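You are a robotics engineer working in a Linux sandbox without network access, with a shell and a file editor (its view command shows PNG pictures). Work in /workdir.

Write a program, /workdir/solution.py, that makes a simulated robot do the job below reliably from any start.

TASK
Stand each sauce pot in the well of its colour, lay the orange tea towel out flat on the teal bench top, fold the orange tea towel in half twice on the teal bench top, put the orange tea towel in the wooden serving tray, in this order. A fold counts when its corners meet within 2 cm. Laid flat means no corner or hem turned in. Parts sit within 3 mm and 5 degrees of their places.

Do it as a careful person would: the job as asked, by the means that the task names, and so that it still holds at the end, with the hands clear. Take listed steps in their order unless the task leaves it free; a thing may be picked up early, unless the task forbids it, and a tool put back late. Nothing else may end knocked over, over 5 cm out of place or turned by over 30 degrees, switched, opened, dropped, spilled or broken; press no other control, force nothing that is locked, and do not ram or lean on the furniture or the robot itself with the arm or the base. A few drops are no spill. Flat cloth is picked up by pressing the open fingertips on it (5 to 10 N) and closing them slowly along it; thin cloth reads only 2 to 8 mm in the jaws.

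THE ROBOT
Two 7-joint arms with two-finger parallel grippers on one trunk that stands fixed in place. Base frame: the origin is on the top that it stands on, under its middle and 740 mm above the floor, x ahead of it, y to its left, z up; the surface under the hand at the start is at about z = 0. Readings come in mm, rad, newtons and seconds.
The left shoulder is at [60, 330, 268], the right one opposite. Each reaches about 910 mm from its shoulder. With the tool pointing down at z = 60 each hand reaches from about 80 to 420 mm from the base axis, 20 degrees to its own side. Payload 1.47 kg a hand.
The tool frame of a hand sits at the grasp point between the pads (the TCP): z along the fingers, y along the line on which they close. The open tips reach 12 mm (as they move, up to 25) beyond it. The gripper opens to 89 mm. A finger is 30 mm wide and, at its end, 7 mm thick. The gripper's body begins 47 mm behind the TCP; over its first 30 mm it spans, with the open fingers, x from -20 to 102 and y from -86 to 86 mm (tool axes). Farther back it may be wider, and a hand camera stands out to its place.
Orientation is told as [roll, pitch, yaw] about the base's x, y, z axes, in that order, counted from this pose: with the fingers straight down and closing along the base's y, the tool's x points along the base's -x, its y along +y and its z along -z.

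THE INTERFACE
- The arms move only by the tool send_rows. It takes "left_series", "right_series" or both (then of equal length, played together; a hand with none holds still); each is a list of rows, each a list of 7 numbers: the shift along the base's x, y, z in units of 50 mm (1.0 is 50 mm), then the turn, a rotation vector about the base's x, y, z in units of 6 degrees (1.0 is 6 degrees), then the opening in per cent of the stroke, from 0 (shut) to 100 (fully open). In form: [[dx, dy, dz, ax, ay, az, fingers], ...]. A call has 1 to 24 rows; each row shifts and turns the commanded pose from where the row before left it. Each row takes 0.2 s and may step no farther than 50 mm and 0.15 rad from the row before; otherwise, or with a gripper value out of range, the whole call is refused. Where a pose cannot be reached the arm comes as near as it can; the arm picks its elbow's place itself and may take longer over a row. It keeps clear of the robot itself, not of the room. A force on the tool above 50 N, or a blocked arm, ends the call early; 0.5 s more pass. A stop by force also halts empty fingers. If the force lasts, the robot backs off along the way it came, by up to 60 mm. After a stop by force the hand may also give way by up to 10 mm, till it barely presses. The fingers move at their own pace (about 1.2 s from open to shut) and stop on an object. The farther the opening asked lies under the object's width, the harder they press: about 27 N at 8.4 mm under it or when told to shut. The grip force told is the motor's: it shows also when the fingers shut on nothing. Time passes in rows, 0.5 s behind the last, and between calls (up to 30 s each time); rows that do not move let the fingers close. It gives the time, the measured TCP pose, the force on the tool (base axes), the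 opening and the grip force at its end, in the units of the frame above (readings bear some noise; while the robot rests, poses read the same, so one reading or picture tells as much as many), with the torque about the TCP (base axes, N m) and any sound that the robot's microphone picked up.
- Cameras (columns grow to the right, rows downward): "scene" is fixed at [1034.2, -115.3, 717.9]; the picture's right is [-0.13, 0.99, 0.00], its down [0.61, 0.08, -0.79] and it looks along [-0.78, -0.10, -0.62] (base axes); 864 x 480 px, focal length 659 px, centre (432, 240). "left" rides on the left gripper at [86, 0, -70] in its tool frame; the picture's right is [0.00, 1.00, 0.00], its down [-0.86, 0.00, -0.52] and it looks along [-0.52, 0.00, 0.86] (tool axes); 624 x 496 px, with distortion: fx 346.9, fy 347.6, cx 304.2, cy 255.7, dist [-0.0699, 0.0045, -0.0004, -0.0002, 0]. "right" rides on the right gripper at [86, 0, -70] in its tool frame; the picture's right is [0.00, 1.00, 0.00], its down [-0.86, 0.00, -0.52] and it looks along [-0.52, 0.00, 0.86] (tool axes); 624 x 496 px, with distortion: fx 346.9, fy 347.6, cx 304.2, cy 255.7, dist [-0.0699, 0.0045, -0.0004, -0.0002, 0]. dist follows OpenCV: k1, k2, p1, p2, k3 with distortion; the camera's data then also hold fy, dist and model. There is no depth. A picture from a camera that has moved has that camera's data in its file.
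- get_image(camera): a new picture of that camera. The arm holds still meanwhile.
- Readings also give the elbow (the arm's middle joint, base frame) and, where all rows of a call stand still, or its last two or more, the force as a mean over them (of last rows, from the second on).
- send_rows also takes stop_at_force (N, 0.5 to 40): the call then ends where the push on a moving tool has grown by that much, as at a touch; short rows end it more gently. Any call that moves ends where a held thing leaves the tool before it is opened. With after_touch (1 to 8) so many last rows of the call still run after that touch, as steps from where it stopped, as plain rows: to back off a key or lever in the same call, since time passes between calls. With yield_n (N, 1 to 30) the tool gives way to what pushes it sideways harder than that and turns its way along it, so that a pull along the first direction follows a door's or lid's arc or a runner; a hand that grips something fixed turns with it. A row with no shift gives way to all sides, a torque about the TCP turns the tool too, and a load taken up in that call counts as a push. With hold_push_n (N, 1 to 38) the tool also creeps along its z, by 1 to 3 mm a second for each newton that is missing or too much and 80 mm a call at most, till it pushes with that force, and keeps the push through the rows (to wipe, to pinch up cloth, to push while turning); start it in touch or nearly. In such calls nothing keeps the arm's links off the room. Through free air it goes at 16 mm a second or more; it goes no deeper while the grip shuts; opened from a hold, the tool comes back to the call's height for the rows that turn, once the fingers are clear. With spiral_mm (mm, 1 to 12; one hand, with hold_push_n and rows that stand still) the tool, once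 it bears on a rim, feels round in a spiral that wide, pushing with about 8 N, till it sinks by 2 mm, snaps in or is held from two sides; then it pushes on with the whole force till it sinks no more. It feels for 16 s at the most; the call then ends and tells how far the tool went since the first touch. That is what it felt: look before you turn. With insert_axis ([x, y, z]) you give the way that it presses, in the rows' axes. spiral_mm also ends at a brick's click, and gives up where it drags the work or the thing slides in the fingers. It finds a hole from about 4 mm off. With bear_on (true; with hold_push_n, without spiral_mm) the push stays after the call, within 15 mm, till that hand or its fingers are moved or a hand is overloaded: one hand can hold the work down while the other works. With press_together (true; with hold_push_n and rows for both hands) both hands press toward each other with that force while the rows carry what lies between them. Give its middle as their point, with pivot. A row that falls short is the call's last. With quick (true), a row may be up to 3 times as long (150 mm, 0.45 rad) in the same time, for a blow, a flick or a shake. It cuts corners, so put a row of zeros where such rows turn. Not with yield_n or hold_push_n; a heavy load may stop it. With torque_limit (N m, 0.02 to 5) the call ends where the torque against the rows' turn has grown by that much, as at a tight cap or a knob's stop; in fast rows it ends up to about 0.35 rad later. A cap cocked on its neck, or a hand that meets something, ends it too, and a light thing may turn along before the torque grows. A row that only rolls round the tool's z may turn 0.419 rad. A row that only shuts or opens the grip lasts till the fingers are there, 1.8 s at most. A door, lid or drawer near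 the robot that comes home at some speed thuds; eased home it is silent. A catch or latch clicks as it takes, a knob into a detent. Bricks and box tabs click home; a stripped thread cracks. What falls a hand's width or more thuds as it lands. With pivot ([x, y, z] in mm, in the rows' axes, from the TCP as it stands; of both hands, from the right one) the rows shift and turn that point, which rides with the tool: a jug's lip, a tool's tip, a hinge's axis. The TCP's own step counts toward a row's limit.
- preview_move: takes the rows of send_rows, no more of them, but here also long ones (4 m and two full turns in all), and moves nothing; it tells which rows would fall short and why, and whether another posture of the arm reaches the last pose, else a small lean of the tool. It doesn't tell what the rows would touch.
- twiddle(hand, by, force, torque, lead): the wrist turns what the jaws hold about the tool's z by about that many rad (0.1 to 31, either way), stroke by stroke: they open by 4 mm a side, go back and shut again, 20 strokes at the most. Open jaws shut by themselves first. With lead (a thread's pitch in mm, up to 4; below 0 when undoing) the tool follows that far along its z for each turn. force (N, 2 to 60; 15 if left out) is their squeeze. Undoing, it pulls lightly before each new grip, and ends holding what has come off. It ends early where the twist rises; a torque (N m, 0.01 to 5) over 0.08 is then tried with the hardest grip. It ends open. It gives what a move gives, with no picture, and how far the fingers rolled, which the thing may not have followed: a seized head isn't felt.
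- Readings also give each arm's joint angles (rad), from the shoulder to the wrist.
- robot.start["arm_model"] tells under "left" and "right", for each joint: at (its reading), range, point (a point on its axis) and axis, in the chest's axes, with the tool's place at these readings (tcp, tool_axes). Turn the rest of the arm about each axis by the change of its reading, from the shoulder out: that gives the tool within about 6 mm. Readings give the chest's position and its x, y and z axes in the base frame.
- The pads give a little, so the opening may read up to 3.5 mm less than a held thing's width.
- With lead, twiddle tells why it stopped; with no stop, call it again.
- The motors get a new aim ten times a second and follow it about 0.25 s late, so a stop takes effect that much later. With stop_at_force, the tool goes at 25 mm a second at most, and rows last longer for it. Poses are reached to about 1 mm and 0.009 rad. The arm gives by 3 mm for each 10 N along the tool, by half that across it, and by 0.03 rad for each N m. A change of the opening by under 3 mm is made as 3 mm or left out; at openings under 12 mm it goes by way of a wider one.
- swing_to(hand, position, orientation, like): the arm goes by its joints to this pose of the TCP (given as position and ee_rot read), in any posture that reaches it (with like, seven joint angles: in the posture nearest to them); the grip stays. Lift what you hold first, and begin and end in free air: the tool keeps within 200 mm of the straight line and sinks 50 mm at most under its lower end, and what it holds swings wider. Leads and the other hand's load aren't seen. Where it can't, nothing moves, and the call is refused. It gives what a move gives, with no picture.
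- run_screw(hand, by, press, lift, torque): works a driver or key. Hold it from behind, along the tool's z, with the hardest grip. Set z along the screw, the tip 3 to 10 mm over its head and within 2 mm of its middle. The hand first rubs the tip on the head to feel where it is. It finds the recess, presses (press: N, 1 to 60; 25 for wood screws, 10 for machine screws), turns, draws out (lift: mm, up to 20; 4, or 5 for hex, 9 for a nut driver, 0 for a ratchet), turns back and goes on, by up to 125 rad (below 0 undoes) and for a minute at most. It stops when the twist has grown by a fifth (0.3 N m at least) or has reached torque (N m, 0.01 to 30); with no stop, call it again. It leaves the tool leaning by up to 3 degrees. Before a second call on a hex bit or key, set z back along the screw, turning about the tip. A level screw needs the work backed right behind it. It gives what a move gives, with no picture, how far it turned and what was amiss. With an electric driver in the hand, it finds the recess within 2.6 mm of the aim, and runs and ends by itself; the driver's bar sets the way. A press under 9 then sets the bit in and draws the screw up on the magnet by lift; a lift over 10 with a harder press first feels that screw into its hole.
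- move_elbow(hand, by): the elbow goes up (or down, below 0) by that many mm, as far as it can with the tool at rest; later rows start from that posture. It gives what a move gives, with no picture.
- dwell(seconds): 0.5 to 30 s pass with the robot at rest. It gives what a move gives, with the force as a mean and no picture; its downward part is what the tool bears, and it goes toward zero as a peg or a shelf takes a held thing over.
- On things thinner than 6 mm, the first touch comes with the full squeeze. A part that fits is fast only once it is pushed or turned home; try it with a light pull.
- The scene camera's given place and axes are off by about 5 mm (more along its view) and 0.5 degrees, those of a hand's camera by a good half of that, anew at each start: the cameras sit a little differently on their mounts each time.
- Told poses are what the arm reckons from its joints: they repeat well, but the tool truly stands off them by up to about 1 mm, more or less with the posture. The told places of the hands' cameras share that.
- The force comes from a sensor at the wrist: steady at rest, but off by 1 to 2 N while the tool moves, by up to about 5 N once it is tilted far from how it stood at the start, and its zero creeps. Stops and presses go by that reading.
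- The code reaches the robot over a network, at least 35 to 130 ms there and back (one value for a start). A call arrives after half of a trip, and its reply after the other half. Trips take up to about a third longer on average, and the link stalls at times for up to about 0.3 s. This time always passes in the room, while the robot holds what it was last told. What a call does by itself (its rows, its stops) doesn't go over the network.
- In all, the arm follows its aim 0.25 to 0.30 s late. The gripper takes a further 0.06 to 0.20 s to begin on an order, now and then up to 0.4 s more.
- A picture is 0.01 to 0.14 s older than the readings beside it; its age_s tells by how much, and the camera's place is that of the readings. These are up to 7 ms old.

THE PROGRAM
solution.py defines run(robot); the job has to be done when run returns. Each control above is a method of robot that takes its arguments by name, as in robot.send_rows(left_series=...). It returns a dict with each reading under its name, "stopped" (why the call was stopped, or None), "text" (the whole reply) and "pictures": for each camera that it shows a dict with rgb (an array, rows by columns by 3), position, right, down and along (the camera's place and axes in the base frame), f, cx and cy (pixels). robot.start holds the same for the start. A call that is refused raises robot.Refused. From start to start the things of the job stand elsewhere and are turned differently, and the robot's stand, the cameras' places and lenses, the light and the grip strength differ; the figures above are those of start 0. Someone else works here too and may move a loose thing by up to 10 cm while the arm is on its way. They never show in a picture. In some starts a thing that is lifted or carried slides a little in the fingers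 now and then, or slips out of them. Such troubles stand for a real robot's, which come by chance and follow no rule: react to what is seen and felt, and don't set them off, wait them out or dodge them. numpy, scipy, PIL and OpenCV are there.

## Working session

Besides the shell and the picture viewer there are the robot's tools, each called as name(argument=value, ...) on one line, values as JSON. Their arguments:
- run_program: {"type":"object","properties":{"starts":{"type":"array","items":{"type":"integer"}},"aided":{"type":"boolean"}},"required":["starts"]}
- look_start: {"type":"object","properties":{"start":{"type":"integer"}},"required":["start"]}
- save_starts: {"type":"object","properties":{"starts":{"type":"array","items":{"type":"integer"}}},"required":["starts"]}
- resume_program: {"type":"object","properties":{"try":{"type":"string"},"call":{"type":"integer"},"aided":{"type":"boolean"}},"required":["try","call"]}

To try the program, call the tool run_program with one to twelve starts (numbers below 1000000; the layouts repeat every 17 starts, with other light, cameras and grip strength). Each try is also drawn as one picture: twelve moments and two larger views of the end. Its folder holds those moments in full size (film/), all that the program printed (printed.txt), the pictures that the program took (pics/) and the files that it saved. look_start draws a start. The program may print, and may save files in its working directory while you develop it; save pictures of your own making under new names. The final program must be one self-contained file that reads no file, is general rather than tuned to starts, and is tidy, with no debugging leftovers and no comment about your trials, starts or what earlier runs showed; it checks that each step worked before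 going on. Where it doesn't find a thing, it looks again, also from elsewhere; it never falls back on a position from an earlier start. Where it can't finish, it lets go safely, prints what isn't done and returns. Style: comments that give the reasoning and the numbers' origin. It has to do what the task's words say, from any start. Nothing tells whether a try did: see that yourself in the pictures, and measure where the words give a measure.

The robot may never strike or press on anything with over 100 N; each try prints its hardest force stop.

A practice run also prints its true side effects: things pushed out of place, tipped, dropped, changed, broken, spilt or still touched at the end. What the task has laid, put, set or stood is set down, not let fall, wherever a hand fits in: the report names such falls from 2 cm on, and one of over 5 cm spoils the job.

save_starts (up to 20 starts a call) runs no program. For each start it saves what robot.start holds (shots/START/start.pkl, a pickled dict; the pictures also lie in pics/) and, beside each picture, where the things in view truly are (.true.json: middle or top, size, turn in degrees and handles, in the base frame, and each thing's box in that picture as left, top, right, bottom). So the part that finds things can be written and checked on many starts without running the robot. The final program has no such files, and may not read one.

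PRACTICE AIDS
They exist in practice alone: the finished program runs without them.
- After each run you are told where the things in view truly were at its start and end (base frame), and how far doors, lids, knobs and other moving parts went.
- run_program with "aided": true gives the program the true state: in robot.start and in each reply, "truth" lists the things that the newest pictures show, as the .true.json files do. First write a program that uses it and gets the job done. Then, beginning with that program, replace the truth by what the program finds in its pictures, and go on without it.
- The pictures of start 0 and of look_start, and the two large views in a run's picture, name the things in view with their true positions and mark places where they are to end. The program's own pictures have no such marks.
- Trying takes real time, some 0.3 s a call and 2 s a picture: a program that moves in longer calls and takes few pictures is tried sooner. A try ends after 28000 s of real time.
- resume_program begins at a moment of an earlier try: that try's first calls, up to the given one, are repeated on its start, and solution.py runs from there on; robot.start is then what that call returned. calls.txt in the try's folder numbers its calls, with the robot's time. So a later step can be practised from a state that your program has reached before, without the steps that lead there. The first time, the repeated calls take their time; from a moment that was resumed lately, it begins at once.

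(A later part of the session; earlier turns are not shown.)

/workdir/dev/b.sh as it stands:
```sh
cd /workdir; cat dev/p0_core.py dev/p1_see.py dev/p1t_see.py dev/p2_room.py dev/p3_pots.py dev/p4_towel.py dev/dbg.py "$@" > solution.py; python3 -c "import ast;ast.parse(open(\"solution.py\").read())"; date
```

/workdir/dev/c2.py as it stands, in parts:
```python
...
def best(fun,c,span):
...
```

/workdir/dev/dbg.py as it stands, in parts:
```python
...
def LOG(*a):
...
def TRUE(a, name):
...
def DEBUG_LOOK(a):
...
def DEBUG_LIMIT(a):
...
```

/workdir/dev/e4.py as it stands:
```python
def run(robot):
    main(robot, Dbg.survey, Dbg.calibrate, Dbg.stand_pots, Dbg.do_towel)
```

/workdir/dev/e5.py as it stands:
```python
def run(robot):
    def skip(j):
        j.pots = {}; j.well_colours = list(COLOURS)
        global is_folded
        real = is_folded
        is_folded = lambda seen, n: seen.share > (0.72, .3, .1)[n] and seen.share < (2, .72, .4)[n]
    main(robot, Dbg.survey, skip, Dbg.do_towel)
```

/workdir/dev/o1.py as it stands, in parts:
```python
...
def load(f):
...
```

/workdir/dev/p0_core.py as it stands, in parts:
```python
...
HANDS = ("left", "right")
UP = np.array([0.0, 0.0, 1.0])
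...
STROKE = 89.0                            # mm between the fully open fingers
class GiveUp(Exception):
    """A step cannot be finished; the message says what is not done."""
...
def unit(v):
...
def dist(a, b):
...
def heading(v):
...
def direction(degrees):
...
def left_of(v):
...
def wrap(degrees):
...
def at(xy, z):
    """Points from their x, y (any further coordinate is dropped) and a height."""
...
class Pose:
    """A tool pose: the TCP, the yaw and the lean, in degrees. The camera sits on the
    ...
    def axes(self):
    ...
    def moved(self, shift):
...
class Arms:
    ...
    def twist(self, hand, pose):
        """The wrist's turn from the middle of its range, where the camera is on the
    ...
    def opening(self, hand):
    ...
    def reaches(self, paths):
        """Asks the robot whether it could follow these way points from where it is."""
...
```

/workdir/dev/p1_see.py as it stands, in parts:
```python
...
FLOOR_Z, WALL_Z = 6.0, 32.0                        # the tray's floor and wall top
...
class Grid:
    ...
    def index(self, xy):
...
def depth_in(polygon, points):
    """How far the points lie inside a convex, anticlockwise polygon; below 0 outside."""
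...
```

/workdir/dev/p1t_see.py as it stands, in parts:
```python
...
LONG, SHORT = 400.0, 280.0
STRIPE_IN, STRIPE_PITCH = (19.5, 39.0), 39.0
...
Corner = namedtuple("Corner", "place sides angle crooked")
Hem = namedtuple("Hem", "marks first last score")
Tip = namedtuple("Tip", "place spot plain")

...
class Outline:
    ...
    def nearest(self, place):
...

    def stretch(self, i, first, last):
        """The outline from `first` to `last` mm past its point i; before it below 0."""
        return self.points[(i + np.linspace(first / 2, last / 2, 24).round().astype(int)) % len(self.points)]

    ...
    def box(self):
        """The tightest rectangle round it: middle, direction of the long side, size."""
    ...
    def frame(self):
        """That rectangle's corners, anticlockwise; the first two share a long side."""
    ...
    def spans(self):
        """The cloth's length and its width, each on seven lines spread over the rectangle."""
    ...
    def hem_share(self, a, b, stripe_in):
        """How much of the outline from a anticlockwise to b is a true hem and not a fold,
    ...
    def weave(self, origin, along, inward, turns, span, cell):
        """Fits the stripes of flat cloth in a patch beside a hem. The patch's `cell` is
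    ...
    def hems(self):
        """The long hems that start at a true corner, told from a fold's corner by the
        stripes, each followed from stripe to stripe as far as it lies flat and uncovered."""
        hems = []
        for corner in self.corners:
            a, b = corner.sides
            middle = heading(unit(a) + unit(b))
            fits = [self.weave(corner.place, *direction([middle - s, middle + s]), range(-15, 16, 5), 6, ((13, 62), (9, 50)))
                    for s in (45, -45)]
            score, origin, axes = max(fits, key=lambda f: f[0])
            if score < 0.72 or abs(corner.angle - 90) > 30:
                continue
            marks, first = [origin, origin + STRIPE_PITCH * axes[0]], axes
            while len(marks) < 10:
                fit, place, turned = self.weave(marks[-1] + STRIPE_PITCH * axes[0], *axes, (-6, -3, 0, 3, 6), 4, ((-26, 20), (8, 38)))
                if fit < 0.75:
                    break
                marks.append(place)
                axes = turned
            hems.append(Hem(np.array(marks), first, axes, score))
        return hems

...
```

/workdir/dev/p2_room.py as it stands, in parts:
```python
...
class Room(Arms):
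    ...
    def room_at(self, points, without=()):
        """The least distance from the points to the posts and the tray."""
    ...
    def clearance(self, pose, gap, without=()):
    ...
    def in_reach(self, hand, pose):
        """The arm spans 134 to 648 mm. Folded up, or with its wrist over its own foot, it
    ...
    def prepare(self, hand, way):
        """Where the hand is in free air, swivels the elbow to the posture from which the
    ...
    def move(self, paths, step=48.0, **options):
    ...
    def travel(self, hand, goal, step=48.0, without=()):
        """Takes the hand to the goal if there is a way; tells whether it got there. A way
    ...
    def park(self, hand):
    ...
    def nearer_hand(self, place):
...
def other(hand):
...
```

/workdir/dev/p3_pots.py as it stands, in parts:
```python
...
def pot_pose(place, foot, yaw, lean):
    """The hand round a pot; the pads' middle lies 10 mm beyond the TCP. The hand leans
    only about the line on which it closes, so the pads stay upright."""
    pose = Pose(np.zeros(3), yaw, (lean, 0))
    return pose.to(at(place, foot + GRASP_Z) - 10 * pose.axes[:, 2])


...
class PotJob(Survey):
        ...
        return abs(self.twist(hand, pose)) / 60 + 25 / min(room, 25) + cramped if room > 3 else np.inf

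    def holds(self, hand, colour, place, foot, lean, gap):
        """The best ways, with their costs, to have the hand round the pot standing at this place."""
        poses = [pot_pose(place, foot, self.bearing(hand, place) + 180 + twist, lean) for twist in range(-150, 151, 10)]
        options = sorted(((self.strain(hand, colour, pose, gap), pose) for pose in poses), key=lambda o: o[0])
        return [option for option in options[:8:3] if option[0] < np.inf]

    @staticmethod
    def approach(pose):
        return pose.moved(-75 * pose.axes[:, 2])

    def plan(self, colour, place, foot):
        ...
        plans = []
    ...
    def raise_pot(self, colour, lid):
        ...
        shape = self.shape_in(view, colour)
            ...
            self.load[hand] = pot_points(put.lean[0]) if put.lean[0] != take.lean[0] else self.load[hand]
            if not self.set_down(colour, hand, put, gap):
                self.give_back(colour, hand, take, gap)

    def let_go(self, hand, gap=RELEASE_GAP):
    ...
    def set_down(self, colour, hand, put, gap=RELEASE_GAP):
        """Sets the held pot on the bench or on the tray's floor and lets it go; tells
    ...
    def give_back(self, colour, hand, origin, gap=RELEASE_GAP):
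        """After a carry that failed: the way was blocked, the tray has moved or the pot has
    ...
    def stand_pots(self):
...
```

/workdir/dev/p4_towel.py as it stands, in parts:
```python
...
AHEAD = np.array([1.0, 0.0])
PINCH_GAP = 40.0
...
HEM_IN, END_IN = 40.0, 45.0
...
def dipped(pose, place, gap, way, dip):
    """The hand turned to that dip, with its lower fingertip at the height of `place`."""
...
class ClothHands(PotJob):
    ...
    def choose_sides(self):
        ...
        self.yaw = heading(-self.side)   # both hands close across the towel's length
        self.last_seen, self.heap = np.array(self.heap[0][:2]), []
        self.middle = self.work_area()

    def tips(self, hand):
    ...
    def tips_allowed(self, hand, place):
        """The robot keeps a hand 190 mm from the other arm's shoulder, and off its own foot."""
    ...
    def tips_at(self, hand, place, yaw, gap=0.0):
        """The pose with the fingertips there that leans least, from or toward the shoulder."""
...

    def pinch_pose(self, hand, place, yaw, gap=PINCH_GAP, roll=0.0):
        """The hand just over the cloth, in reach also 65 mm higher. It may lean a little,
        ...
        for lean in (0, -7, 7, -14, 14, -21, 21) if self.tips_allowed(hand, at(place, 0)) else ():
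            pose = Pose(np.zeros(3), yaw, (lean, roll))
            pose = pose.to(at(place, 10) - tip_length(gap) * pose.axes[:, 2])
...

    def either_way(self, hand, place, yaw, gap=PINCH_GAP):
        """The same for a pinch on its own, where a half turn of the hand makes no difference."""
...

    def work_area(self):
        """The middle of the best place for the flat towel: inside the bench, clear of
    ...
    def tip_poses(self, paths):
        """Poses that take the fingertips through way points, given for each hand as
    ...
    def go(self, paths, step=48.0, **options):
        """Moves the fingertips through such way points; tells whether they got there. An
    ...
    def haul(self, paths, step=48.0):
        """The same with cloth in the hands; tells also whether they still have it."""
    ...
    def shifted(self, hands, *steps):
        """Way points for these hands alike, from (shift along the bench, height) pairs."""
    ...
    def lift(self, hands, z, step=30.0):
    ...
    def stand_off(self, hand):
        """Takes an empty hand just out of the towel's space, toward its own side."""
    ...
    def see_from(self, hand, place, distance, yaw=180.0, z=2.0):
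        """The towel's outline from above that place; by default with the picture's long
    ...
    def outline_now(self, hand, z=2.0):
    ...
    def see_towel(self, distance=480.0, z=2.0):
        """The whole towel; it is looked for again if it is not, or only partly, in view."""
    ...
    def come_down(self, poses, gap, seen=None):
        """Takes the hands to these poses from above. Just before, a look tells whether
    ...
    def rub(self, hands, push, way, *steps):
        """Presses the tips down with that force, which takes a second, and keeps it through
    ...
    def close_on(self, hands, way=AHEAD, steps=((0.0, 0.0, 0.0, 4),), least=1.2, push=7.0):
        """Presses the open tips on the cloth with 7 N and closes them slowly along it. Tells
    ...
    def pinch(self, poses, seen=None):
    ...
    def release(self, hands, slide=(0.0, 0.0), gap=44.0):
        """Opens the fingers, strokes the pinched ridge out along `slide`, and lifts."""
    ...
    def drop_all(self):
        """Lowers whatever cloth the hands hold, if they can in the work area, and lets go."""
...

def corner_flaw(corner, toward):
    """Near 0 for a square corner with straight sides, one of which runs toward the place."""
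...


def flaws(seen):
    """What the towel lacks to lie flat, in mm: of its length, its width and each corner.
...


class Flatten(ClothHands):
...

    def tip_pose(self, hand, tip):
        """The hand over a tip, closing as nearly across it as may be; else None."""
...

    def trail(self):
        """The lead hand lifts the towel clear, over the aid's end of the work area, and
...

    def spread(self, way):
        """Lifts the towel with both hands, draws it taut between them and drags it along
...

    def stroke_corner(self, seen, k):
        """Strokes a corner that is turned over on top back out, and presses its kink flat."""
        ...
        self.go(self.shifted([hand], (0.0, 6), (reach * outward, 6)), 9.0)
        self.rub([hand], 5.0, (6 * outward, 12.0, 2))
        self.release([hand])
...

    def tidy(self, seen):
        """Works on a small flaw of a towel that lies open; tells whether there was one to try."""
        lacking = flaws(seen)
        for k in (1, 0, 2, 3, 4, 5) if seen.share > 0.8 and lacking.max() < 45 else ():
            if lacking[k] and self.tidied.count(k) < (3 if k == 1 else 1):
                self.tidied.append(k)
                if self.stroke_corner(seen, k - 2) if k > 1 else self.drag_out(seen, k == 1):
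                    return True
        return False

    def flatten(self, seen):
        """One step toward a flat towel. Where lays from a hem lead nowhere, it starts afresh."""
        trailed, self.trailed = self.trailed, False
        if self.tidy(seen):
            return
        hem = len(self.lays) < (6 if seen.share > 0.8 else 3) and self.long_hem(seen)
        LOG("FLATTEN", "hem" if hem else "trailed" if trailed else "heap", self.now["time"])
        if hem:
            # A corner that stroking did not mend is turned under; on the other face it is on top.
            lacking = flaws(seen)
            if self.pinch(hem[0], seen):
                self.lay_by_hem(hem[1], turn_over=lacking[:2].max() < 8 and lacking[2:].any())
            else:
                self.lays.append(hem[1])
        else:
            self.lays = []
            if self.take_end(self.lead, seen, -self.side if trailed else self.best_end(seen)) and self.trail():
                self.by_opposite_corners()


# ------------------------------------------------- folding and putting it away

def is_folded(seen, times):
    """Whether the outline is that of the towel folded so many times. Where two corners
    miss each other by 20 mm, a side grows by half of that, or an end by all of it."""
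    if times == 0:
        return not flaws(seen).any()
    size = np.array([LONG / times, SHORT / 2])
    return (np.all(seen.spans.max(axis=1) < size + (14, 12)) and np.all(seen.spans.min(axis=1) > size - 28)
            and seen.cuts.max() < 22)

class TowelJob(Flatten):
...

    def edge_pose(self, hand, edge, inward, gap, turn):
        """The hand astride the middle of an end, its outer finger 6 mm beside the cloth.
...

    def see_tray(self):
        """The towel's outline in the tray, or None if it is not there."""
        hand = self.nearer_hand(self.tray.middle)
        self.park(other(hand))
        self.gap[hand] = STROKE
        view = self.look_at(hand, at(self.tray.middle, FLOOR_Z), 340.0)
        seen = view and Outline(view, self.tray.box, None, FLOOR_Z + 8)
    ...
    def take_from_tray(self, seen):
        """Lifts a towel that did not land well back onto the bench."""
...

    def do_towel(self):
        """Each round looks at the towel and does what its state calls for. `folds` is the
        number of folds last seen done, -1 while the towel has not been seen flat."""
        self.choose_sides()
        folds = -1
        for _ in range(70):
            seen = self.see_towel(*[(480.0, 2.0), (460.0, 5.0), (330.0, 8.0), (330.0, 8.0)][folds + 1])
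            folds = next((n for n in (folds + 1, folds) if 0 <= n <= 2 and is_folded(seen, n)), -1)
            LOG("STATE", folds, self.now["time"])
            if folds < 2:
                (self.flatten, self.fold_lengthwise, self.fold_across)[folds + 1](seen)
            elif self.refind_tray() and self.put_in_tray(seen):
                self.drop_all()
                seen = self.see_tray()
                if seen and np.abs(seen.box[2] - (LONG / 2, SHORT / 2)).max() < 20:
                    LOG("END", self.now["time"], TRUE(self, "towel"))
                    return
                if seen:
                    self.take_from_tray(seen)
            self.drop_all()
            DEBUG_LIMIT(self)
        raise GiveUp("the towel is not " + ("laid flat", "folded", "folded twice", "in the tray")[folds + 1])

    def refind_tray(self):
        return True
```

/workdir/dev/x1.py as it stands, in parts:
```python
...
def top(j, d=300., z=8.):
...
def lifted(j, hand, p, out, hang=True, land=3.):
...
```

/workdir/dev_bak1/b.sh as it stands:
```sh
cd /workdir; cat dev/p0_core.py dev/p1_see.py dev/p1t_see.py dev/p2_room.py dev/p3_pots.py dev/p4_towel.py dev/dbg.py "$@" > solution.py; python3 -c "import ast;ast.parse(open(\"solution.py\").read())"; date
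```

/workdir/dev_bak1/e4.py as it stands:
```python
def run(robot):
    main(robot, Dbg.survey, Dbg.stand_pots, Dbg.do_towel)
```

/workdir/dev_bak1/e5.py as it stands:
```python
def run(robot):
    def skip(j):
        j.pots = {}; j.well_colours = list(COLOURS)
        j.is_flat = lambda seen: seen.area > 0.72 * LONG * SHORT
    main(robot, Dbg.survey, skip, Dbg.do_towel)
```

```bash
cd /workdir; python3 - <<'E'
p='dev/p3_pots.py'; s=open(p).read()
s=s.replace('''            if not self.set_down(colour, hand, put, gap):
                self.give_back(colour, hand, take, gap)
''','''            if self.set_down(colour, hand, put, gap):
                self.failed.clear()
            else:
                self.give_back(colour, hand, take, gap)
''')
open(p,'w').write(s)

p='dev/p1t_see.py'; s=open(p).read()
s=s.replace('''    def stretch(self, i, first, last):''','''    def depth(self, place):
        """How far a place lies inside the outline; below 0 outside."""
        return cv2.pointPolygonTest(self.points.astype(np.float32), tuple(map(float, place)), True)

    def stretch(self, i, first, last):''')
s=s.replace('''                if fit < 0.75:
                    break
''','''                # Where the stripes run on beyond it, the line is no hem.
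                if fit < 0.75 or self.weave(place, *turned, (0,), 0, ((-26, 20), (-38, -8)))[0] > 0.7:
                    break
''')
s=s.replace('''Hem = namedtuple("Hem", "marks first last score")
''','''Hem = namedtuple("Hem", "marks first last score")   # the axes there: along it, and inward
''')
open(p,'w').write(s)

p='dev/p4_towel.py'; s=open(p).read()
def swap(a,b,new):
    global s
    i=s.index(a); j=s.index(b,i) if b else len(s)
    s=s[:i]+new+s[j:]

s=s.replace('''    def pinch_pose(self, hand, place, yaw, gap=PINCH_GAP, roll=0.0):''','''    def pinch_pose(self, hand, place, yaw, gap=PINCH_GAP):''').replace("pose = Pose(np.zeros(3), yaw, (lean, roll))","pose = Pose(np.zeros(3), yaw, (lean, 0))")
swap('    @staticmethod\n    def lay_path','    def work_area','')
s=s.replace('''        self.last_seen, self.heap = np.array(self.heap[0][:2]), []
        self.middle = self.work_area()
''','''        self.last_seen, self.heap = np.array(self.heap[0][:2]), []   # no longer a thing to keep off
        self.middle = self.work_area()
''')
swap('def corner_flaw','def flaws','')
swap('    def tip_pose(self','    def trail(self','''    def tip_pose(self, hand, tip, gap=PINCH_GAP):
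        """The hand over a tip, closing as nearly across it as may be; else None."""
        yaw = heading(tip.spot - tip.place)
        if hand == self.aid:
            yaw = self.yaw + np.clip(wrap(yaw + 180 - self.yaw), -50, 50)
        return next(filter(None, (self.either_way(hand, tip.spot, yaw + turn, gap)
                                  for turn in (0, 25, -25, 50, -50, 75, -75))), None)

    def best_end(self, seen, likely):
        """Of the ends that the lead hand can pinch, the way to the one that sticks out most.
        One that shows a corner's stripes counts for more, as does one toward `likely`."""
        def merit(way):
            tip = seen.tip(way)
            if self.tip_pose(self.lead, tip) is None:
                return -np.inf
            corner = any(dist(hem.marks[0], tip.place) < 18 for hem in seen.hems)
            return (dist(tip.place, seen.middle) + 90 * corner + 30 * tip.plain + 60 * way @ likely
                    + self.chance.uniform(0, 25))

        return max(direction(np.arange(0.0, 360.0, 20.0)), key=merit)

    def take_end(self, hand, seen, way):
        """Pinches the towel across the end that lies farthest along `way`. The height of a
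        heap is not known, so the hand looks again from close by, and feels for the cloth.
        If it catches nothing, it tries wider."""
        tip = seen.tip(way)
        low = self.tip_pose(hand, tip)
        self.gap[hand] = PINCH_GAP
        hovers = [low.moved(-height * low.axes[:, 2]) for height in (130, 100, 65)] if low else []
        seen = any(self.in_reach(hand, pose) and self.travel(hand, pose) for pose in hovers) and self.outline_now(hand)
        if not seen:
            return False
        LOG("  end", hand, tip, seen.tip(way, tip.place))
        tip = seen.tip(way, tip.place)
        for gap in (PINCH_GAP, 72.0) if tip.plain or hand == self.lead else ():
            low, self.gap[hand] = self.tip_pose(hand, tip, gap), gap
            if low is None or not self.travel(hand, low.moved(65 * UP)):
                break
            self.move({hand: low.moved(30 * UP)}, 25.0)
            self.move({hand: low}, 6.0, stop_at_force=6.0)
            if self.close_on([hand], steps=[(0.0, 0.0, 0.0, int(gap / 10))]):
                return True
        return False

''')
swap('    def spread(self','    def stroke_corner(','''    def spread(self, way, reach, beyond):
        """Lifts the towel with both hands, draws it taut between them and drags it along `way`:
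        1 is away from the robot, -1 toward it. The cloth hangs 220 mm, and its lower hem lands
        tucked under unless it is then dragged on for some 50 mm. The hands stop 42 mm up and
        about `reach` past the middle, with room to go `beyond`. Tells whether both still have it."""
        middle, forward = self.middle, way * AHEAD
        span = dist(*(self.tips(h)[:2] for h in HANDS))
        offset = {self.aid: -np.clip(span / 2, 155, 178)}
        offset[self.lead] = offset[self.aid] + np.clip(span - 20, 215, 330)

        def both(points):
            return {h: [(p + at(offset[h] * self.side, 0), self.yaw) for p in points] for h in HANDS}

        if not (self.lift(HANDS, 50.0, 25.0) and self.haul(both([at(middle, 300)]), 35.0)):
            return False
        # Opposite corners lie 488 mm apart, and each is held some 25 mm in.
        self.go({self.lead: [(at(middle + (offset[self.aid] + 448) * self.side, 300), self.yaw)]}, 10.0, stop_at_force=3.0)
        offset[self.lead] = offset[self.aid] + (self.tips(self.lead) - self.tips(self.aid))[:2] @ self.side - 4
        LOG("  span", offset[self.lead] - offset[self.aid], way, [self.opening(h) for h in HANDS], self.now["time"])
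        self.go(self.shifted([self.lead], (-35 * self.side, 300)))   # slack for the swivels
        self.last_seen, self.tidied = middle, []
        for late, short in sorted(itertools.product(range(-30, 91, 15), range(0, 91, 15)), key=lambda o: abs(o[0]) + 1.1 * o[1]):
            end = middle + (reach + late) * forward
            path = [at(end - (270 - short) * forward, z) for z in (275, 240)] + [at(end, 42)]
            last = at(end + beyond * forward, 5)
            poses = depth_in(self.bench, last) > 32 and self.tip_poses(both(path + [last]))
            if poses:
                for hand in HANDS:
                    self.prepare(hand, poses[hand])
                if self.reaches(self.tip_poses(both(path))):
                    LOG("  lay", late, short)
                    return self.haul(both(path[:1]), 35.0) and self.haul(both(path[1:]), 28.0)
        return False

    def drag(self, hands, way, run, gap):
        """Drags the cloth under the leading fingertips, which press with 4 N, as far of that
        run as the hands can go; meanwhile they open to that gap."""
        def possible(run):
            ends = {h: self.pose(h).moved(at(run * way, 0)) for h in hands}
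            return all(self.tips_allowed(h, p.p) and self.in_reach(h, p) and self.clearance(p, gap) > 5
                       and depth_in(self.bench, self.tips(h)[:2] + (run + gap / 2) * way) > 12 for h, p in ends.items())

        run = next(filter(possible, np.arange(run, 0.0, -5.0)), 0.0)
        LOG("  drag", run)
        self.rub(hands, 4.0, way, (0.3 * run, gap, 7.0, 4), (0.7 * run, gap, 7.0, int(run / 12) + 1))
        self.release(hands)

    def lay_by_hem(self, way, turn_over=False):
        """Lays the towel with the held hem leading. The strip between the fingers and the
        hem hangs in front, so the hands land going backward, which draws it out. They open
        with the front finger on the cloth, which undoes the pinch, and drag on till all is
        taut again. Dragged the other way, the towel lands on its other face, and the strip
        is stroked out."""
        way = -way if turn_over else way
        self.lays.append(way)
        forward = way * AHEAD
        if not (self.spread(way, 80, 30) if turn_over else self.spread(way, 40, 45)):
            return
        lands = {h: self.pinch_pose(h, self.tips(h)[:2] + 45 * forward, self.yaw) for h in HANDS}
        if turn_over or not all(lands.values()):
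            self.go(self.shifted(HANDS, (0.0, 7)), 14.0)
            self.release(HANDS, 45 * forward)
        elif not self.move({h: dipped(lands[h], at(self.tips(h)[:2] - 28 * forward, 8), 0.0, forward, 7.0) for h in HANDS}, 14.0):
            self.drag(HANDS, forward, 80.0, 50.0)

    @staticmethod
    def hem_spots(seen, hem):
        """Where to pinch near both ends of a long hem, or None if it is no whole hem. At its
        far end the cloth may taper, as where it is folded from corner to corner."""
        def point(along, inward):
            return hem.marks[-1] + (along - STRIPE_PITCH * (len(hem.marks) - 1), inward) @ hem.last

        far = [point(u, v) for u in np.arange(LONG - END_IN - 8, 275, -12) for v in (HEM_IN, 34, 28)]
        far = next((p for p in far if seen.depth(p) > 23), None)
        whole = len(hem.marks) >= 5 and seen.depth(point(350, 12)) > -8 and seen.depth(point(435, 0)) < 0
        return [hem.marks[0] + (END_IN, HEM_IN) @ hem.first, far] if whole and far is not None else None

    def hands_at(self, spots, gap=PINCH_GAP):
        """Both hands over two spots, closing square to the line between them."""
        spots = sorted(spots, key=lambda p: -p @ self.side)
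        return {h: self.pinch_pose(h, p, heading(spots[1] - spots[0]), gap) for h, p in zip((self.lead, self.aid), spots)}

    def long_hem(self, seen):
        """The hands' poses at the long hem that shows most of itself, and the direction of its
        lay. Of two flaps that overlap that is the upper one, which lifts off freely. The
        hem that trailed in the last lay is the one that lies best."""
        options = []
        for hem in seen.hems:
            spots = self.hem_spots(seen, hem)
            poses = spots and abs(unit(spots[1] - spots[0])[1]) > 0.35 and self.hands_at(spots)
            way = -int(np.sign(hem.first[1] @ AHEAD))
            LOG("  hem", hem.marks[0], len(hem.marks), hem.score, spots, way, poses and all(poses.values()))
            if poses and all(poses.values()):
                options.append((len(hem.marks) + hem.score - 3 * (self.lays[-1:] == [way]), poses, way))
        return max(options, key=lambda o: o[0])[1:] if options else None

    def by_opposite_corners(self):
        """Takes the trailing end too and lays the towel from both. Where that end lies too near
        to be the opposite corner, the towel is put down; it is then a better one to start from."""
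        seen = self.see_from(self.aid, self.middle - 100 * self.side, 380.0, self.yaw - 45 * self.side[1])
        length = dist(seen.tip(-self.side).place, self.tips(self.lead)[:2]) if seen else 0.0
        LOG("  length", length)
        if length < 300 or not self.take_end(self.aid, seen, -self.side):
            end = max((self.middle + s * self.side for s in range(140, 330, 20)),
                      key=lambda p: min(depth_in(self.bench, p), 70) + p @ self.side / 10)
            self.trailed = self.go({self.lead: [(at(end, 18), self.yaw)]}, 35.0)
        elif self.spread(-1, 70, 30) and self.haul(self.shifted(HANDS, (-25 * AHEAD, 8)), 20.0):
            self.release(HANDS)

    def drag_out(self, seen, a, b, lacking):
        """Drags the towel by the side of its frame from a anticlockwise to b. That draws out
        a pleat, and unrolls what is tucked under at the far side, which stays behind on the bench."""
        outward, long_side = -left_of(unit(b - a)), dist(a, b) > (LONG + SHORT) / 2
        lines = [(a + b) / 2 + s * unit(b - a) for s in ((-120, 120) if long_side else (0,))]
        spots = [seen.points[seen.nearest(p)] - 22 * outward for p in lines]
        hand = self.lead if outward @ self.side > 0 else self.aid
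        poses = self.hands_at(spots, 12.0) if long_side else {hand: self.either_way(hand, spots[0], heading(outward) + 90, 12.0)}
        runs = [run for run in np.arange(min(lacking + 50, 100), 19.0, -10.0)
                if self.room_at(at(np.linspace(a, b, 9) + run * outward, 5)) > 5]
        LOG("TIDY drag", long_side, outward, lacking, runs[:1], self.now["time"])
        if not (runs and all(poses.values()) and min(depth_in(self.bench, p + 45 * outward) for p in spots) > 0
                and self.come_down({h: dipped(poses[h], at(poses[h].p + 20 * poses[h].axes[:, 2], 8), 12.0, outward, 7.0) for h in poses}, 12.0, seen)):
            return False
        self.drag(poses, outward, runs[0], 12.0)
        return True

''')
s=s.replace("self.rub([hand], 5.0, (6 * outward, 12.0, 2))","self.rub([hand], 5.0, outward, (6.0, 12.0, 0.0, 2))")
swap('    def tidy(self','# ------------------------------------------------- folding','''    def tidy(self, seen):
        """Works on a small flaw of a towel that lies open; tells whether there was one to try.
        Each remedy is tried once after a lay, a drag across the towel twice."""
        lacking = flaws(seen)
        if seen.share < 0.72 or lacking[1] > 70 or lacking[2:].max() > 45:
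            return False
        sides = [(seen.frame[k], seen.frame[(k + 1) % 4]) for k in range(4)]
        remedies = []
        for flaw, pair in ((1, (0, 2)), (0, (1, 3))):
            # The hem that led the lay is the one with the pleat behind it.
            pair = sorted(pair, key=lambda k: seen.hem_share(*sides[k], STRIPE_IN[1 - flaw]) < 0.5)
            remedies += [(self.drag_out, *sides[k], lacking[flaw]) for k in pair * (1 + flaw) if lacking[flaw]]
        for k in np.nonzero(lacking[2:])[0]:
            remedies += [(self.stroke_corner, k), (self.drag_out, *sides[2 if k < 2 else 0], lacking[2 + k])]
        tried = list(self.tidied)
        for remedy, *details in remedies:
            # A side or a corner is known again by the direction in which it lies.
            place = np.mean(details[:2], axis=0) if remedy == self.drag_out else seen.frame[details[0]]
            name = int(np.round(heading((place - seen.box[0]) / (SHORT, LONG)) / 45)) % 8
            if name in tried:
                tried.remove(name)
                continue
            self.tidied.append(name)
            if remedy(seen, *details):
                return True
        return False

    def flatten(self, seen):
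        """One step toward a flat towel. Where lays from a hem lead nowhere, it starts afresh."""
        trailed, self.trailed = self.trailed, False
        if self.tidy(seen):
            return
        hem = len(self.lays) < (6 if seen.share > 0.8 else 3) and self.long_hem(seen)
        LOG("FLATTEN", "hem" if hem else "trailed" if trailed else "heap", self.now["time"])
        if hem:
            # A corner that stroking did not mend is turned under; on the other face it is on top.
            lacking = flaws(seen)
            if self.pinch(hem[0], seen):
                self.lay_by_hem(hem[1], turn_over=lacking[:2].max() < 8 and lacking[2:].any())
            else:
                self.lays.append(hem[1])
        else:
            self.lays = []
            if self.take_end(self.lead, seen, self.best_end(seen, -self.side * trailed)) and self.trail():
                self.by_opposite_corners()


''')
swap('    def edge_pose(self','    def see_tray(self','''    def edge_pose(self, hand, edge, inward, turn, gap, drop):
        """The hand astride the middle of an end, its outer finger 6 mm beside the cloth and
        `drop` lower than the inner one, so that it gets down to the lowest layer."""
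        spot = edge + (gap / 2 - 6) * inward
        pose = self.pinch_pose(hand, spot, heading(inward) + turn, gap)
        return pose and dipped(pose, at(spot, 8), gap, -inward, edge_dip(gap, drop))

    def pinch_edge(self, hand, pose, inward, gap, drop, least, seen):
        """The hand slides as it closes, so that the inner finger stands still and the
        outer one sweeps up all layers."""
        gaps = np.linspace(gap, 0, round(gap / 7.5) + 1)[1:]
        steps = [(-gap / 2 / len(gaps), g, edge_dip(g, drop), 1) for g in gaps]
        return self.come_down({hand: pose}, gap, seen) and self.close_on([hand], -inward, steps, least)

    def fold_across(self, seen):
        """Takes the lead's end of the strip over to the other end, on a flat arc. The 34 mm
        curled up in the fingers spring open when they let go, and the end then comes to
        lie 54 mm past where they were. Two layers read 7 mm, one alone under 4."""
        middle, yaw, size = seen.box
        way = -direction(yaw) * np.sign(direction(yaw) @ self.side)
        edge, far = (middle + sign * seen.spans[0].mean() / 2 * way for sign in (-1, 1))
        start, end = edge + 34 * way, far - 54 * way
        radius = dist(start, end) / 2
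        arc = [at(start + radius * (1 - x) * way, 16 + 0.75 * radius * z) for x, z in direction(np.arange(20.0, 181.0, 20.0))]
        plans = []
        for hand, turn in itertools.product(HANDS, (90, -90)):
            take = self.edge_pose(hand, edge, way, turn, PINCH_GAP, 1.5)
            poses = [take and self.tips_at(hand, p, take.yaw) for p in arc]
            if all(poses):
                plans.append((sum(np.linalg.norm(p.lean) + abs(self.twist(hand, p)) / 20 for p in poses), hand, take))
        if not plans:
            raise GiveUp("no hand reaches both ends of the towel to fold it")
        _, hand, take = min(plans, key=lambda p: p[0])
        self.stand_off(other(hand))
        if (self.pinch_edge(hand, take, way, PINCH_GAP, 1.5, 4.8, seen)
                and self.haul({hand: [(p, take.yaw) for p in arc]}, 25.0)):
            self.release([hand])
            DEBUG_LOOK(self)
            self.last_seen = far - LONG / 4 * way
            self.smooth(hand, far, way, take.yaw)

    def smooth(self, hand, end, way, yaw, z=0.0):
        """Unrolls an end that has stayed curled. The hand opens as it moves toward it, so that
        one finger pins the cloth while the other, a little higher, strokes to the end."""
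        spot = end - 92 * way
        pose = self.pinch_pose(hand, spot, yaw, STROKE - 3)
        if pose and self.come_down({hand: dipped(pose, at(spot, z + 12), 0.0, way, -1.0)}, 0.0):
            self.rub([hand], 6.0, way, (43.0, 86.0, -1.0, 10))
            self.release([hand])

    def put_in_tray(self, seen):
        """Held by the middle of its open end, the folded towel hangs 150 mm with all four layers
        in the fingers, which then read 11 mm. It is laid along the tray, which is 30 mm longer
        than it. Tells whether it was lifted."""
        middle, yaw, size = seen.box
        inward = direction(yaw) * np.sign(direction(yaw) @ self.side)
        edge, gap = middle - size[0] / 2 * inward, 56.0
        # As it lands, its free end drifts by 6 degrees toward the first crease, which faces the robot.
        askew = 6.0 * np.sign(left_of(inward) @ AHEAD)
        up = [at(edge + run * inward, z) for run, z in ((95, 90), (180, 215), (180, 255))]
        plans = []
        for hand, sign, turn in itertools.product(HANDS, (-1, 1), (90, -90)):
            way = sign * direction(self.tray.yaw)
            take, yaw = self.edge_pose(hand, edge, inward, turn, gap, 4.0), heading(-way) + turn + askew
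            end = self.tray.middle + 53 * way
            down = [at(end - run * direction(heading(way) + askew), FLOOR_Z + z) for run, z in ((151, 250), (151, 168), (164, 154), (0, 16))]
            poses = [take and self.tips_at(hand, p, y) for path, y in ((up, take and take.yaw), (down, yaw)) for p in path]
            if all(poses) and self.clearance(poses[-1].moved(25 * UP), gap) > 0:
                leans = [np.linalg.norm(p.lean) for p in [take] + poses]
                swing = abs(self.twist(hand, poses[3]) - self.twist(hand, take))
                plans.append((2 * (leans[0] + leans[-1]) + np.mean(leans) + 8 * (sign > 0) + swing / 20, hand, take, yaw, down))
        if not plans:
            raise GiveUp("no hand reaches both the towel and the tray")
        _, hand, take, yaw, down = min(plans, key=lambda p: p[0])
        LOG("TRAY", hand, edge, take.yaw, yaw, down[-1], _, self.now["time"])
        self.park(other(hand))
        if not self.pinch_edge(hand, take, inward, gap, 4.0, 8.0, seen):
            return False
        if self.haul({hand: [(p, take.yaw) for p in up]}, 25.0):
            DEBUG_LOOK(self)
            self.load[hand] = np.array(list(itertools.product((-75, 75), (0,), (60, 130, 200))), float)
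            over = self.travel(hand, self.tips_at(hand, down[0], yaw), 30.0)
            self.load[hand] = np.zeros((0, 3))
            if over and self.haul({hand: [(p, yaw) for p in down[1:]]}, 14.0):
                self.release([hand], gap=gap)
        return True

''')
s=s.replace('''def is_folded(seen, times):''','''def edge_dip(gap, drop):
    """The roll that keeps one fingertip so much lower than the other, up to 10 degrees."""
    return min(10.0, np.degrees(np.arcsin(min(1.0, drop / (gap + 7)))))


def is_folded(seen, times):''')
s=s.replace('''        hand = self.nearer_hand(self.tray.middle)
        self.park(other(hand))
        self.gap[hand] = STROKE
        view''','''        hand = self.nearer_hand(self.tray.middle)
        view''')
swap('    def do_towel(self',None,'''    def do_towel(self):
        """Each round looks at the towel and does what its state calls for. `folds` is the
        number of folds last seen done, -1 while the towel has not been seen flat."""
        self.choose_sides()
        folds = -1
        for _ in range(90):
            seen = self.see_towel(*[(480.0, 2.0), (460.0, 5.0), (330.0, 8.0), (330.0, 8.0)][folds + 1])
            folds = next((n for n in (folds + 1, folds) if 0 <= n <= 2 and is_folded(seen, n)), -1)
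            LOG("STATE", folds, self.now["time"])
            if folds < 2:
                (self.flatten, self.fold_lengthwise, self.fold_across)[folds + 1](seen)
            else:
                self.stand_pots()   # they are looked at once more, and show where the tray is now
                self.heap = []
                if self.put_in_tray(seen):
                    self.drop_all()
                    seen = self.see_tray()
                    if seen and is_folded(seen, 2):
                        LOG("END", self.now["time"], TRUE(self, "towel"))
                        return
                    if seen:
                        self.take_from_tray(seen)
            self.drop_all()
            DEBUG_LIMIT(self)
        raise GiveUp("the towel is not " + ("laid flat", "folded", "folded twice", "in the tray")[folds + 1])
''')
open(p,'w').write(s)
E
cat /tmp/m.sh; sh dev/b.sh dev/e4.py; export OMP_NUM_THREADS=1; M=a timeout 500 python3 dev/mock.py 0 2>&1 | tail -20
```

```text
for k in "$@"; do python3 dev/mock.py $k | cut -c1-420; grep -hE "^area|^  lay" /tmp/mock$M/log.txt | head -6| tr '\n' ';'; echo; done
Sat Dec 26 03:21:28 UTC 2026
ik 153 right [ 286. -652.  108.] [ 273. -636.   47.]
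GIVEUP time
0 t=824 675 swings 14 rear -145 4; GIVEUP time; done 824 62.2;  [0.5, 2.3, 0.9, 2.2]
```

```bash
cd /workdir; python3 - <<'E'
p='dev/p4_towel.py'; s=open(p).read()
s=s.replace('''
                and self.come_down({h: dipped(poses[h], at(poses[h].p + 20 * poses[h].axes[:, 2], 8), 12.0, outward, 7.0) for h in poses}, 12.0, seen)):''','''
                and self.come_down(poses, 12.0, seen)):''')
s=s.replace('''            # The hem that led the lay is the one with the pleat behind it.
            pair = sorted(pair, key=lambda k: seen.hem_share(*sides[k], STRIPE_IN[1 - flaw]) < 0.5)
''','''            # First by a true hem; of two, by the one that led the lay and has the pleat behind it.
            pair = sorted(pair, key=lambda k: (seen.hem_share(*sides[k], STRIPE_IN[1 - flaw]) < 0.5,
                                               -sum(self.lays[-1:]) * (sides[k][0] + sides[k][1])[0]))
''')
open(p,'w').write(s)
E
sh dev/b.sh dev/e4.py; grep -vE "swivel|  pic" /tmp/mocka/log.txt | cut -c1-150 | sed -n 1,50p
```

```text
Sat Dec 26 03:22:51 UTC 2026
survey 10.4 [[-132,-744],[532,-744],[544,-732],[544,532],[532,544],[-132,544],[-144,532],[-144,-732]] ([333,30] 237) ((432 -438 104 0 40) (432 -438 57
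mount wells right 3 [0.14,-0.56,0.98,-0.08,-0.03,-0.01] 0.47
mount wells left 3 [-0.08,-0.59,0.74,-0.08,0.02,0.02] 0.482
plan green right [239,-386,55] 163 30 [229,-86,61] 235 37.4
take green right 1 [235,-384] [234,-384] None
rim green [0.09,0.09] 0.0946 [0.0,0.0,1.0,0.0] drop 0.5 [235,-78,126] None
lowered [0.05,-0.05,-1.56] [0.0,0.0,0.0] False
plan yellow right [6,-204,55] 235 30 [190,-67,61] 135 56.8
take yellow right 1 [4,-208] [3,-209] None
rim yellow [-1.22,0.75] 0.062 [0.0,0.0,0.39,0.6] drop 0.5 [197,-74,126] None
lowered [-0.03,0.0,-1.56] [0.0,0.0,0.0] False
plan white right [126,-591,56] 104 0 [265,-115,62] 176 71.9
take white right 1 [127,-591] [126,-591] None
rim white [0.47,-0.66] 0.1 [0.0,1.0,0.0,0.0] drop 0 [219,-112,118] None
lowered [0.07,-0.07,-1.5] [0.0,0.0,0.0] False
plan red right [143,-225,55] 222 30 [309,-146,61] 127 97.7
take red right 1 [140,-229] [139,-229] None
rim red [1.41,-0.47] 0.1 [1.0,0.0,0.0,0.0] drop 0.5 [315,-154,126] None
lowered [0.05,0.05,-1.56] [0.0,0.0,0.0] False
check ((0.941 [-0.37,1.04]) (0.934 [-2.25,1.93]) (0.948 [-0.58,0.29]) (0.963 [-1.29,1.08]))
area 1 [381,-399] 68.5 58
STATE -1 117
FLATTEN heap 117
  end right ([372,-552] [392,-537] True) ([374,-553] [394,-538] True)
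  pinch ((right [394,-538,10] 38 3)) 127
  length 314
  end left ([397,-280] [399,-308] True) ([398,-289] [398,-317] True)
  pinch ((left [398,-317,10] 90.3 3)) 151
  span 408 -1 (3 3) 154
  lay 0 0
STATE -1 170
FLATTEN heap 170
  end right ([304,-224] [307,-249] True) ([304,-225] [308,-250] True)
  pinch ((right [308,-250,10] 279 3)) 179
  length 347
  end left ([349,-249] [355,-276] True) ([350,-261] [357,-288] True)
  pinch ((left [357,-288,10] 104 3)) 201
  span 417 -1 (3 3) 204
  lay 0 0
STATE -1 220
FLATTEN heap 220
  end right ([332,-227] [323,-251] True) ([333,-228] [323,-251] True)
  pinch ((right [323,-251,10] 247 3)) 228
  length 341
  end left ([353,-255] [362,-281] True) ([355,-265] [363,-291] True)
  pinch ((left [363,-291,10] 108 3)) 250
  span 426 -1 (3 3) 253
  lay 0 0
STATE -1 269
FLATTEN heap 269
```

```bash
cd /workdir; export OMP_NUM_THREADS=1; sh dev/b.sh dev/e5.py; (FLAT=1 M=a timeout 500 python3 dev/mock.py 2 2>&1 | tail -5; grep -vE "swivel|  pic" /tmp/mocka/log.txt | cut -c1-170 | sed -n 1,30p); sed -n 80,140p dev/mock.py | cut -c1-220
```

```text
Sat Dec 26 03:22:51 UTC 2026
limit 116 right [ 176.  -12. -131.  138.  -10.    5.   -7.]
GIVEUP time
2 t=823 679 swings 8 rear -149 5; GIVEUP time; done 823 43.2;  [2.1, 1.6, 0.8, 1.2]
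survey 10.4 [[-132,-644],[532,-644],[544,-632],[544,632],[532,644],[-132,644],[-144,632],[-144,-632]] ([309,190] 319) ((360 -335 209 0 40) (360 -335 116 0 90)) ((red ([9,
area 1 [351,-329] 14 0
STATE 0 12.4
  pinch ((left [355,-157,10] 90 6) (right [355,-522,10] 90 6)) 24
STATE 1 39.6
  pinch ((right [360,-488,9] 180 6)) 45.8
STATE 2 61.6
survey 78 [[-132,-644],[532,-644],[544,-632],[544,632],[532,644],[-132,644],[-144,632],[-144,-632]] ([309,190] 319) ((380 -258 118 0 40) (380 -258 65.3 0 90)) ((red ([9,-
plan yellow left [274,-89,56] 117 0 [379,33,62] 137 78
take yellow left 1 [275,-89] [274,-89] None
rim yellow [0.66,-1.12] 0.1 [0.0,0.0,0.0,1.0] drop 0 [346,65,118] None
lowered [-0.05,0.01,-1.5] [0.0,0.0,0.0] False
plan green left [36.9,-81.5,56.0] 86.8 0 [412,68,62] 193 96.4
take green left 1 [38.0,-80.7] [36.9,-81.5] None
rim green [1.78,-0.28] 0.0971 [0.0,0.0,1.0,0.0] drop 0 [367,58,118] None
lowered [-0.03,0.06,-1.5] [0.0,0.0,0.0] False
plan white right [173,-241,55] 96.6 -30 [442,100,61] 238 110
take white right 1 [175,-247] [174,-246] None
rim white [-1.31,1.12] 0.1 [0.0,0.93,0.01,0.0] drop 0 [390,14,114] None
lowered [0.01,-0.02,-1.46] [0.0,0.0,0.0] False
relay red right [11,-229,53] 248 42 [190,-159,53] 233 134
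take red right 1 [10,-236] [9,-235] None
lowered [-0.04,-0.03,-1.53] [0.0,0.0,0.0] False
plan red left [186,-164,56] 104 0 [475,142,62] 196 151
take red left 1 [187,-164] [186,-164] None
rim red [0.0,0.19] 0.1 [1.0,0.0,0.0,0.0] drop 0 [431,129,118] None
lowered [0.0,-0.0,-1.5] [0.0,0.0,0.0] False
check ((0.961 [-0.92,-1.58]) (0.949 [-0.42,-1.92]) (0.926 [1.71,-1.25]) (0.96 [0.29,-0.79]))
TRAY right [353,-135] -165 -125 [270,223,22] 9.53 175
  pinch ((right [366,-183,9] 195 6)) 187
    def preview_move(s,left_series=None,right_series=None,**k):
        if len(left_series or right_series)>24: print('long preview'); raise s.Refused()
        return s.reply()
    def dwell(s,seconds): return s.reply()
    def swing_to(s,hand,position,orientation,like=None):
        s.p[hand]=np.array(position); s.R[hand]=Rot.from_euler('xyz',orientation).as_matrix()@R0; q=np.array(like)
        for _ in range(6): q=s.ch[hand].solve(q,s.p[hand],s.R[hand])[0]
        s.q[hand]=q; s.t+=1.5; s.swings+=1; return s.reply()
    def get_image(s,camera):
        p=dict(s.start['pictures'][camera])
        if camera!='scene':
            R=s.R[camera]; p.update(position=s.p[camera]+R@[86,0,-70],right=R@[0,1,0],down=R@[-.8556,0,-.5176],along=R@[-.5176,0,.8556])
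        v=View(p); im=np.zeros_like(p['rgb']); im[:]=(110,120,60)
        def poly(P,c,dense=False):
            if dense: P=np.concatenate([np.linspace(a,b,40) for a,b in zip(P,np.roll(P,-1,0))])
            u=v.project(P); u=u[u[:,0]>-9000]
            if len(u)>2: cv2.fillPoly(im,[cv2.convexHull((u*16).astype(np.int32))],c,cv2.LINE_AA,4)
        poly(at(s.bench,0),(88,130,130),True); poly(at(s.tray.footprint,5),(120,97,68),True)
        poly(at(rectangle(s.tray.middle,s.tray.yaw,np.array([240,194])),16),(163,131,93),True); C=direction(np.arange(0,360,10.))
        X=s.cloth.X.reshape(16,11,3)
        for i in range(15):
            for j in range(10): poly(X[i:i+2,j:j+2].reshape(4,3),(190,118,70))
        for c,w in zip(COL,s.tray.wells): poly(at(w+23*C,24),COL[c]); poly(at(w+19*C,24),(120,97,68))
        for c,q in sorted(s.pots.items(),key=lambda i:-np.linalg.norm(i[1]-v.origin)): poly(np.r_[at(q[:2]+17.3*C,max(q[2],24*(q[2]>3))),at(q[:2]+17.3*C,q[2]+60)],COL[c])
        p['rgb']=im; cv2.imwrite('%03d.jpg'%s.calls,im[:,:,::-1]); r=s.reply(); r['pictures']={camera:p}; return r
os.makedirs('/tmp/mock'+os.environ.get('M','')+'',exist_ok=True); os.chdir('/tmp/mock'+os.environ.get('M','')+'')
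for k in sys.argv[1:]:
    os.system('rm -f /tmp/mock'+os.environ.get('M','')+'/*')
    r=Robot(int(k)); G['run'](r); print(k,'t=%.0f'%r.t,r.calls,'swings',r.swings,'rear %.0f'%r.rear,os.popen('grep -cE "^(plan|relay)" log.txt; grep -E "GIVEUP|FENCE|no travel|no hover|UNREACH|no pinch|Error" log.txt|hea
```

```bash
cd /workdir; sed -i 's/^T_LIMIT = .*/T_LIMIT = 950/' dev/dbg.py; sh dev/b.sh dev/e4.py; cp dev/p*.py old/
```

```text
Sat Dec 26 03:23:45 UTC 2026
```

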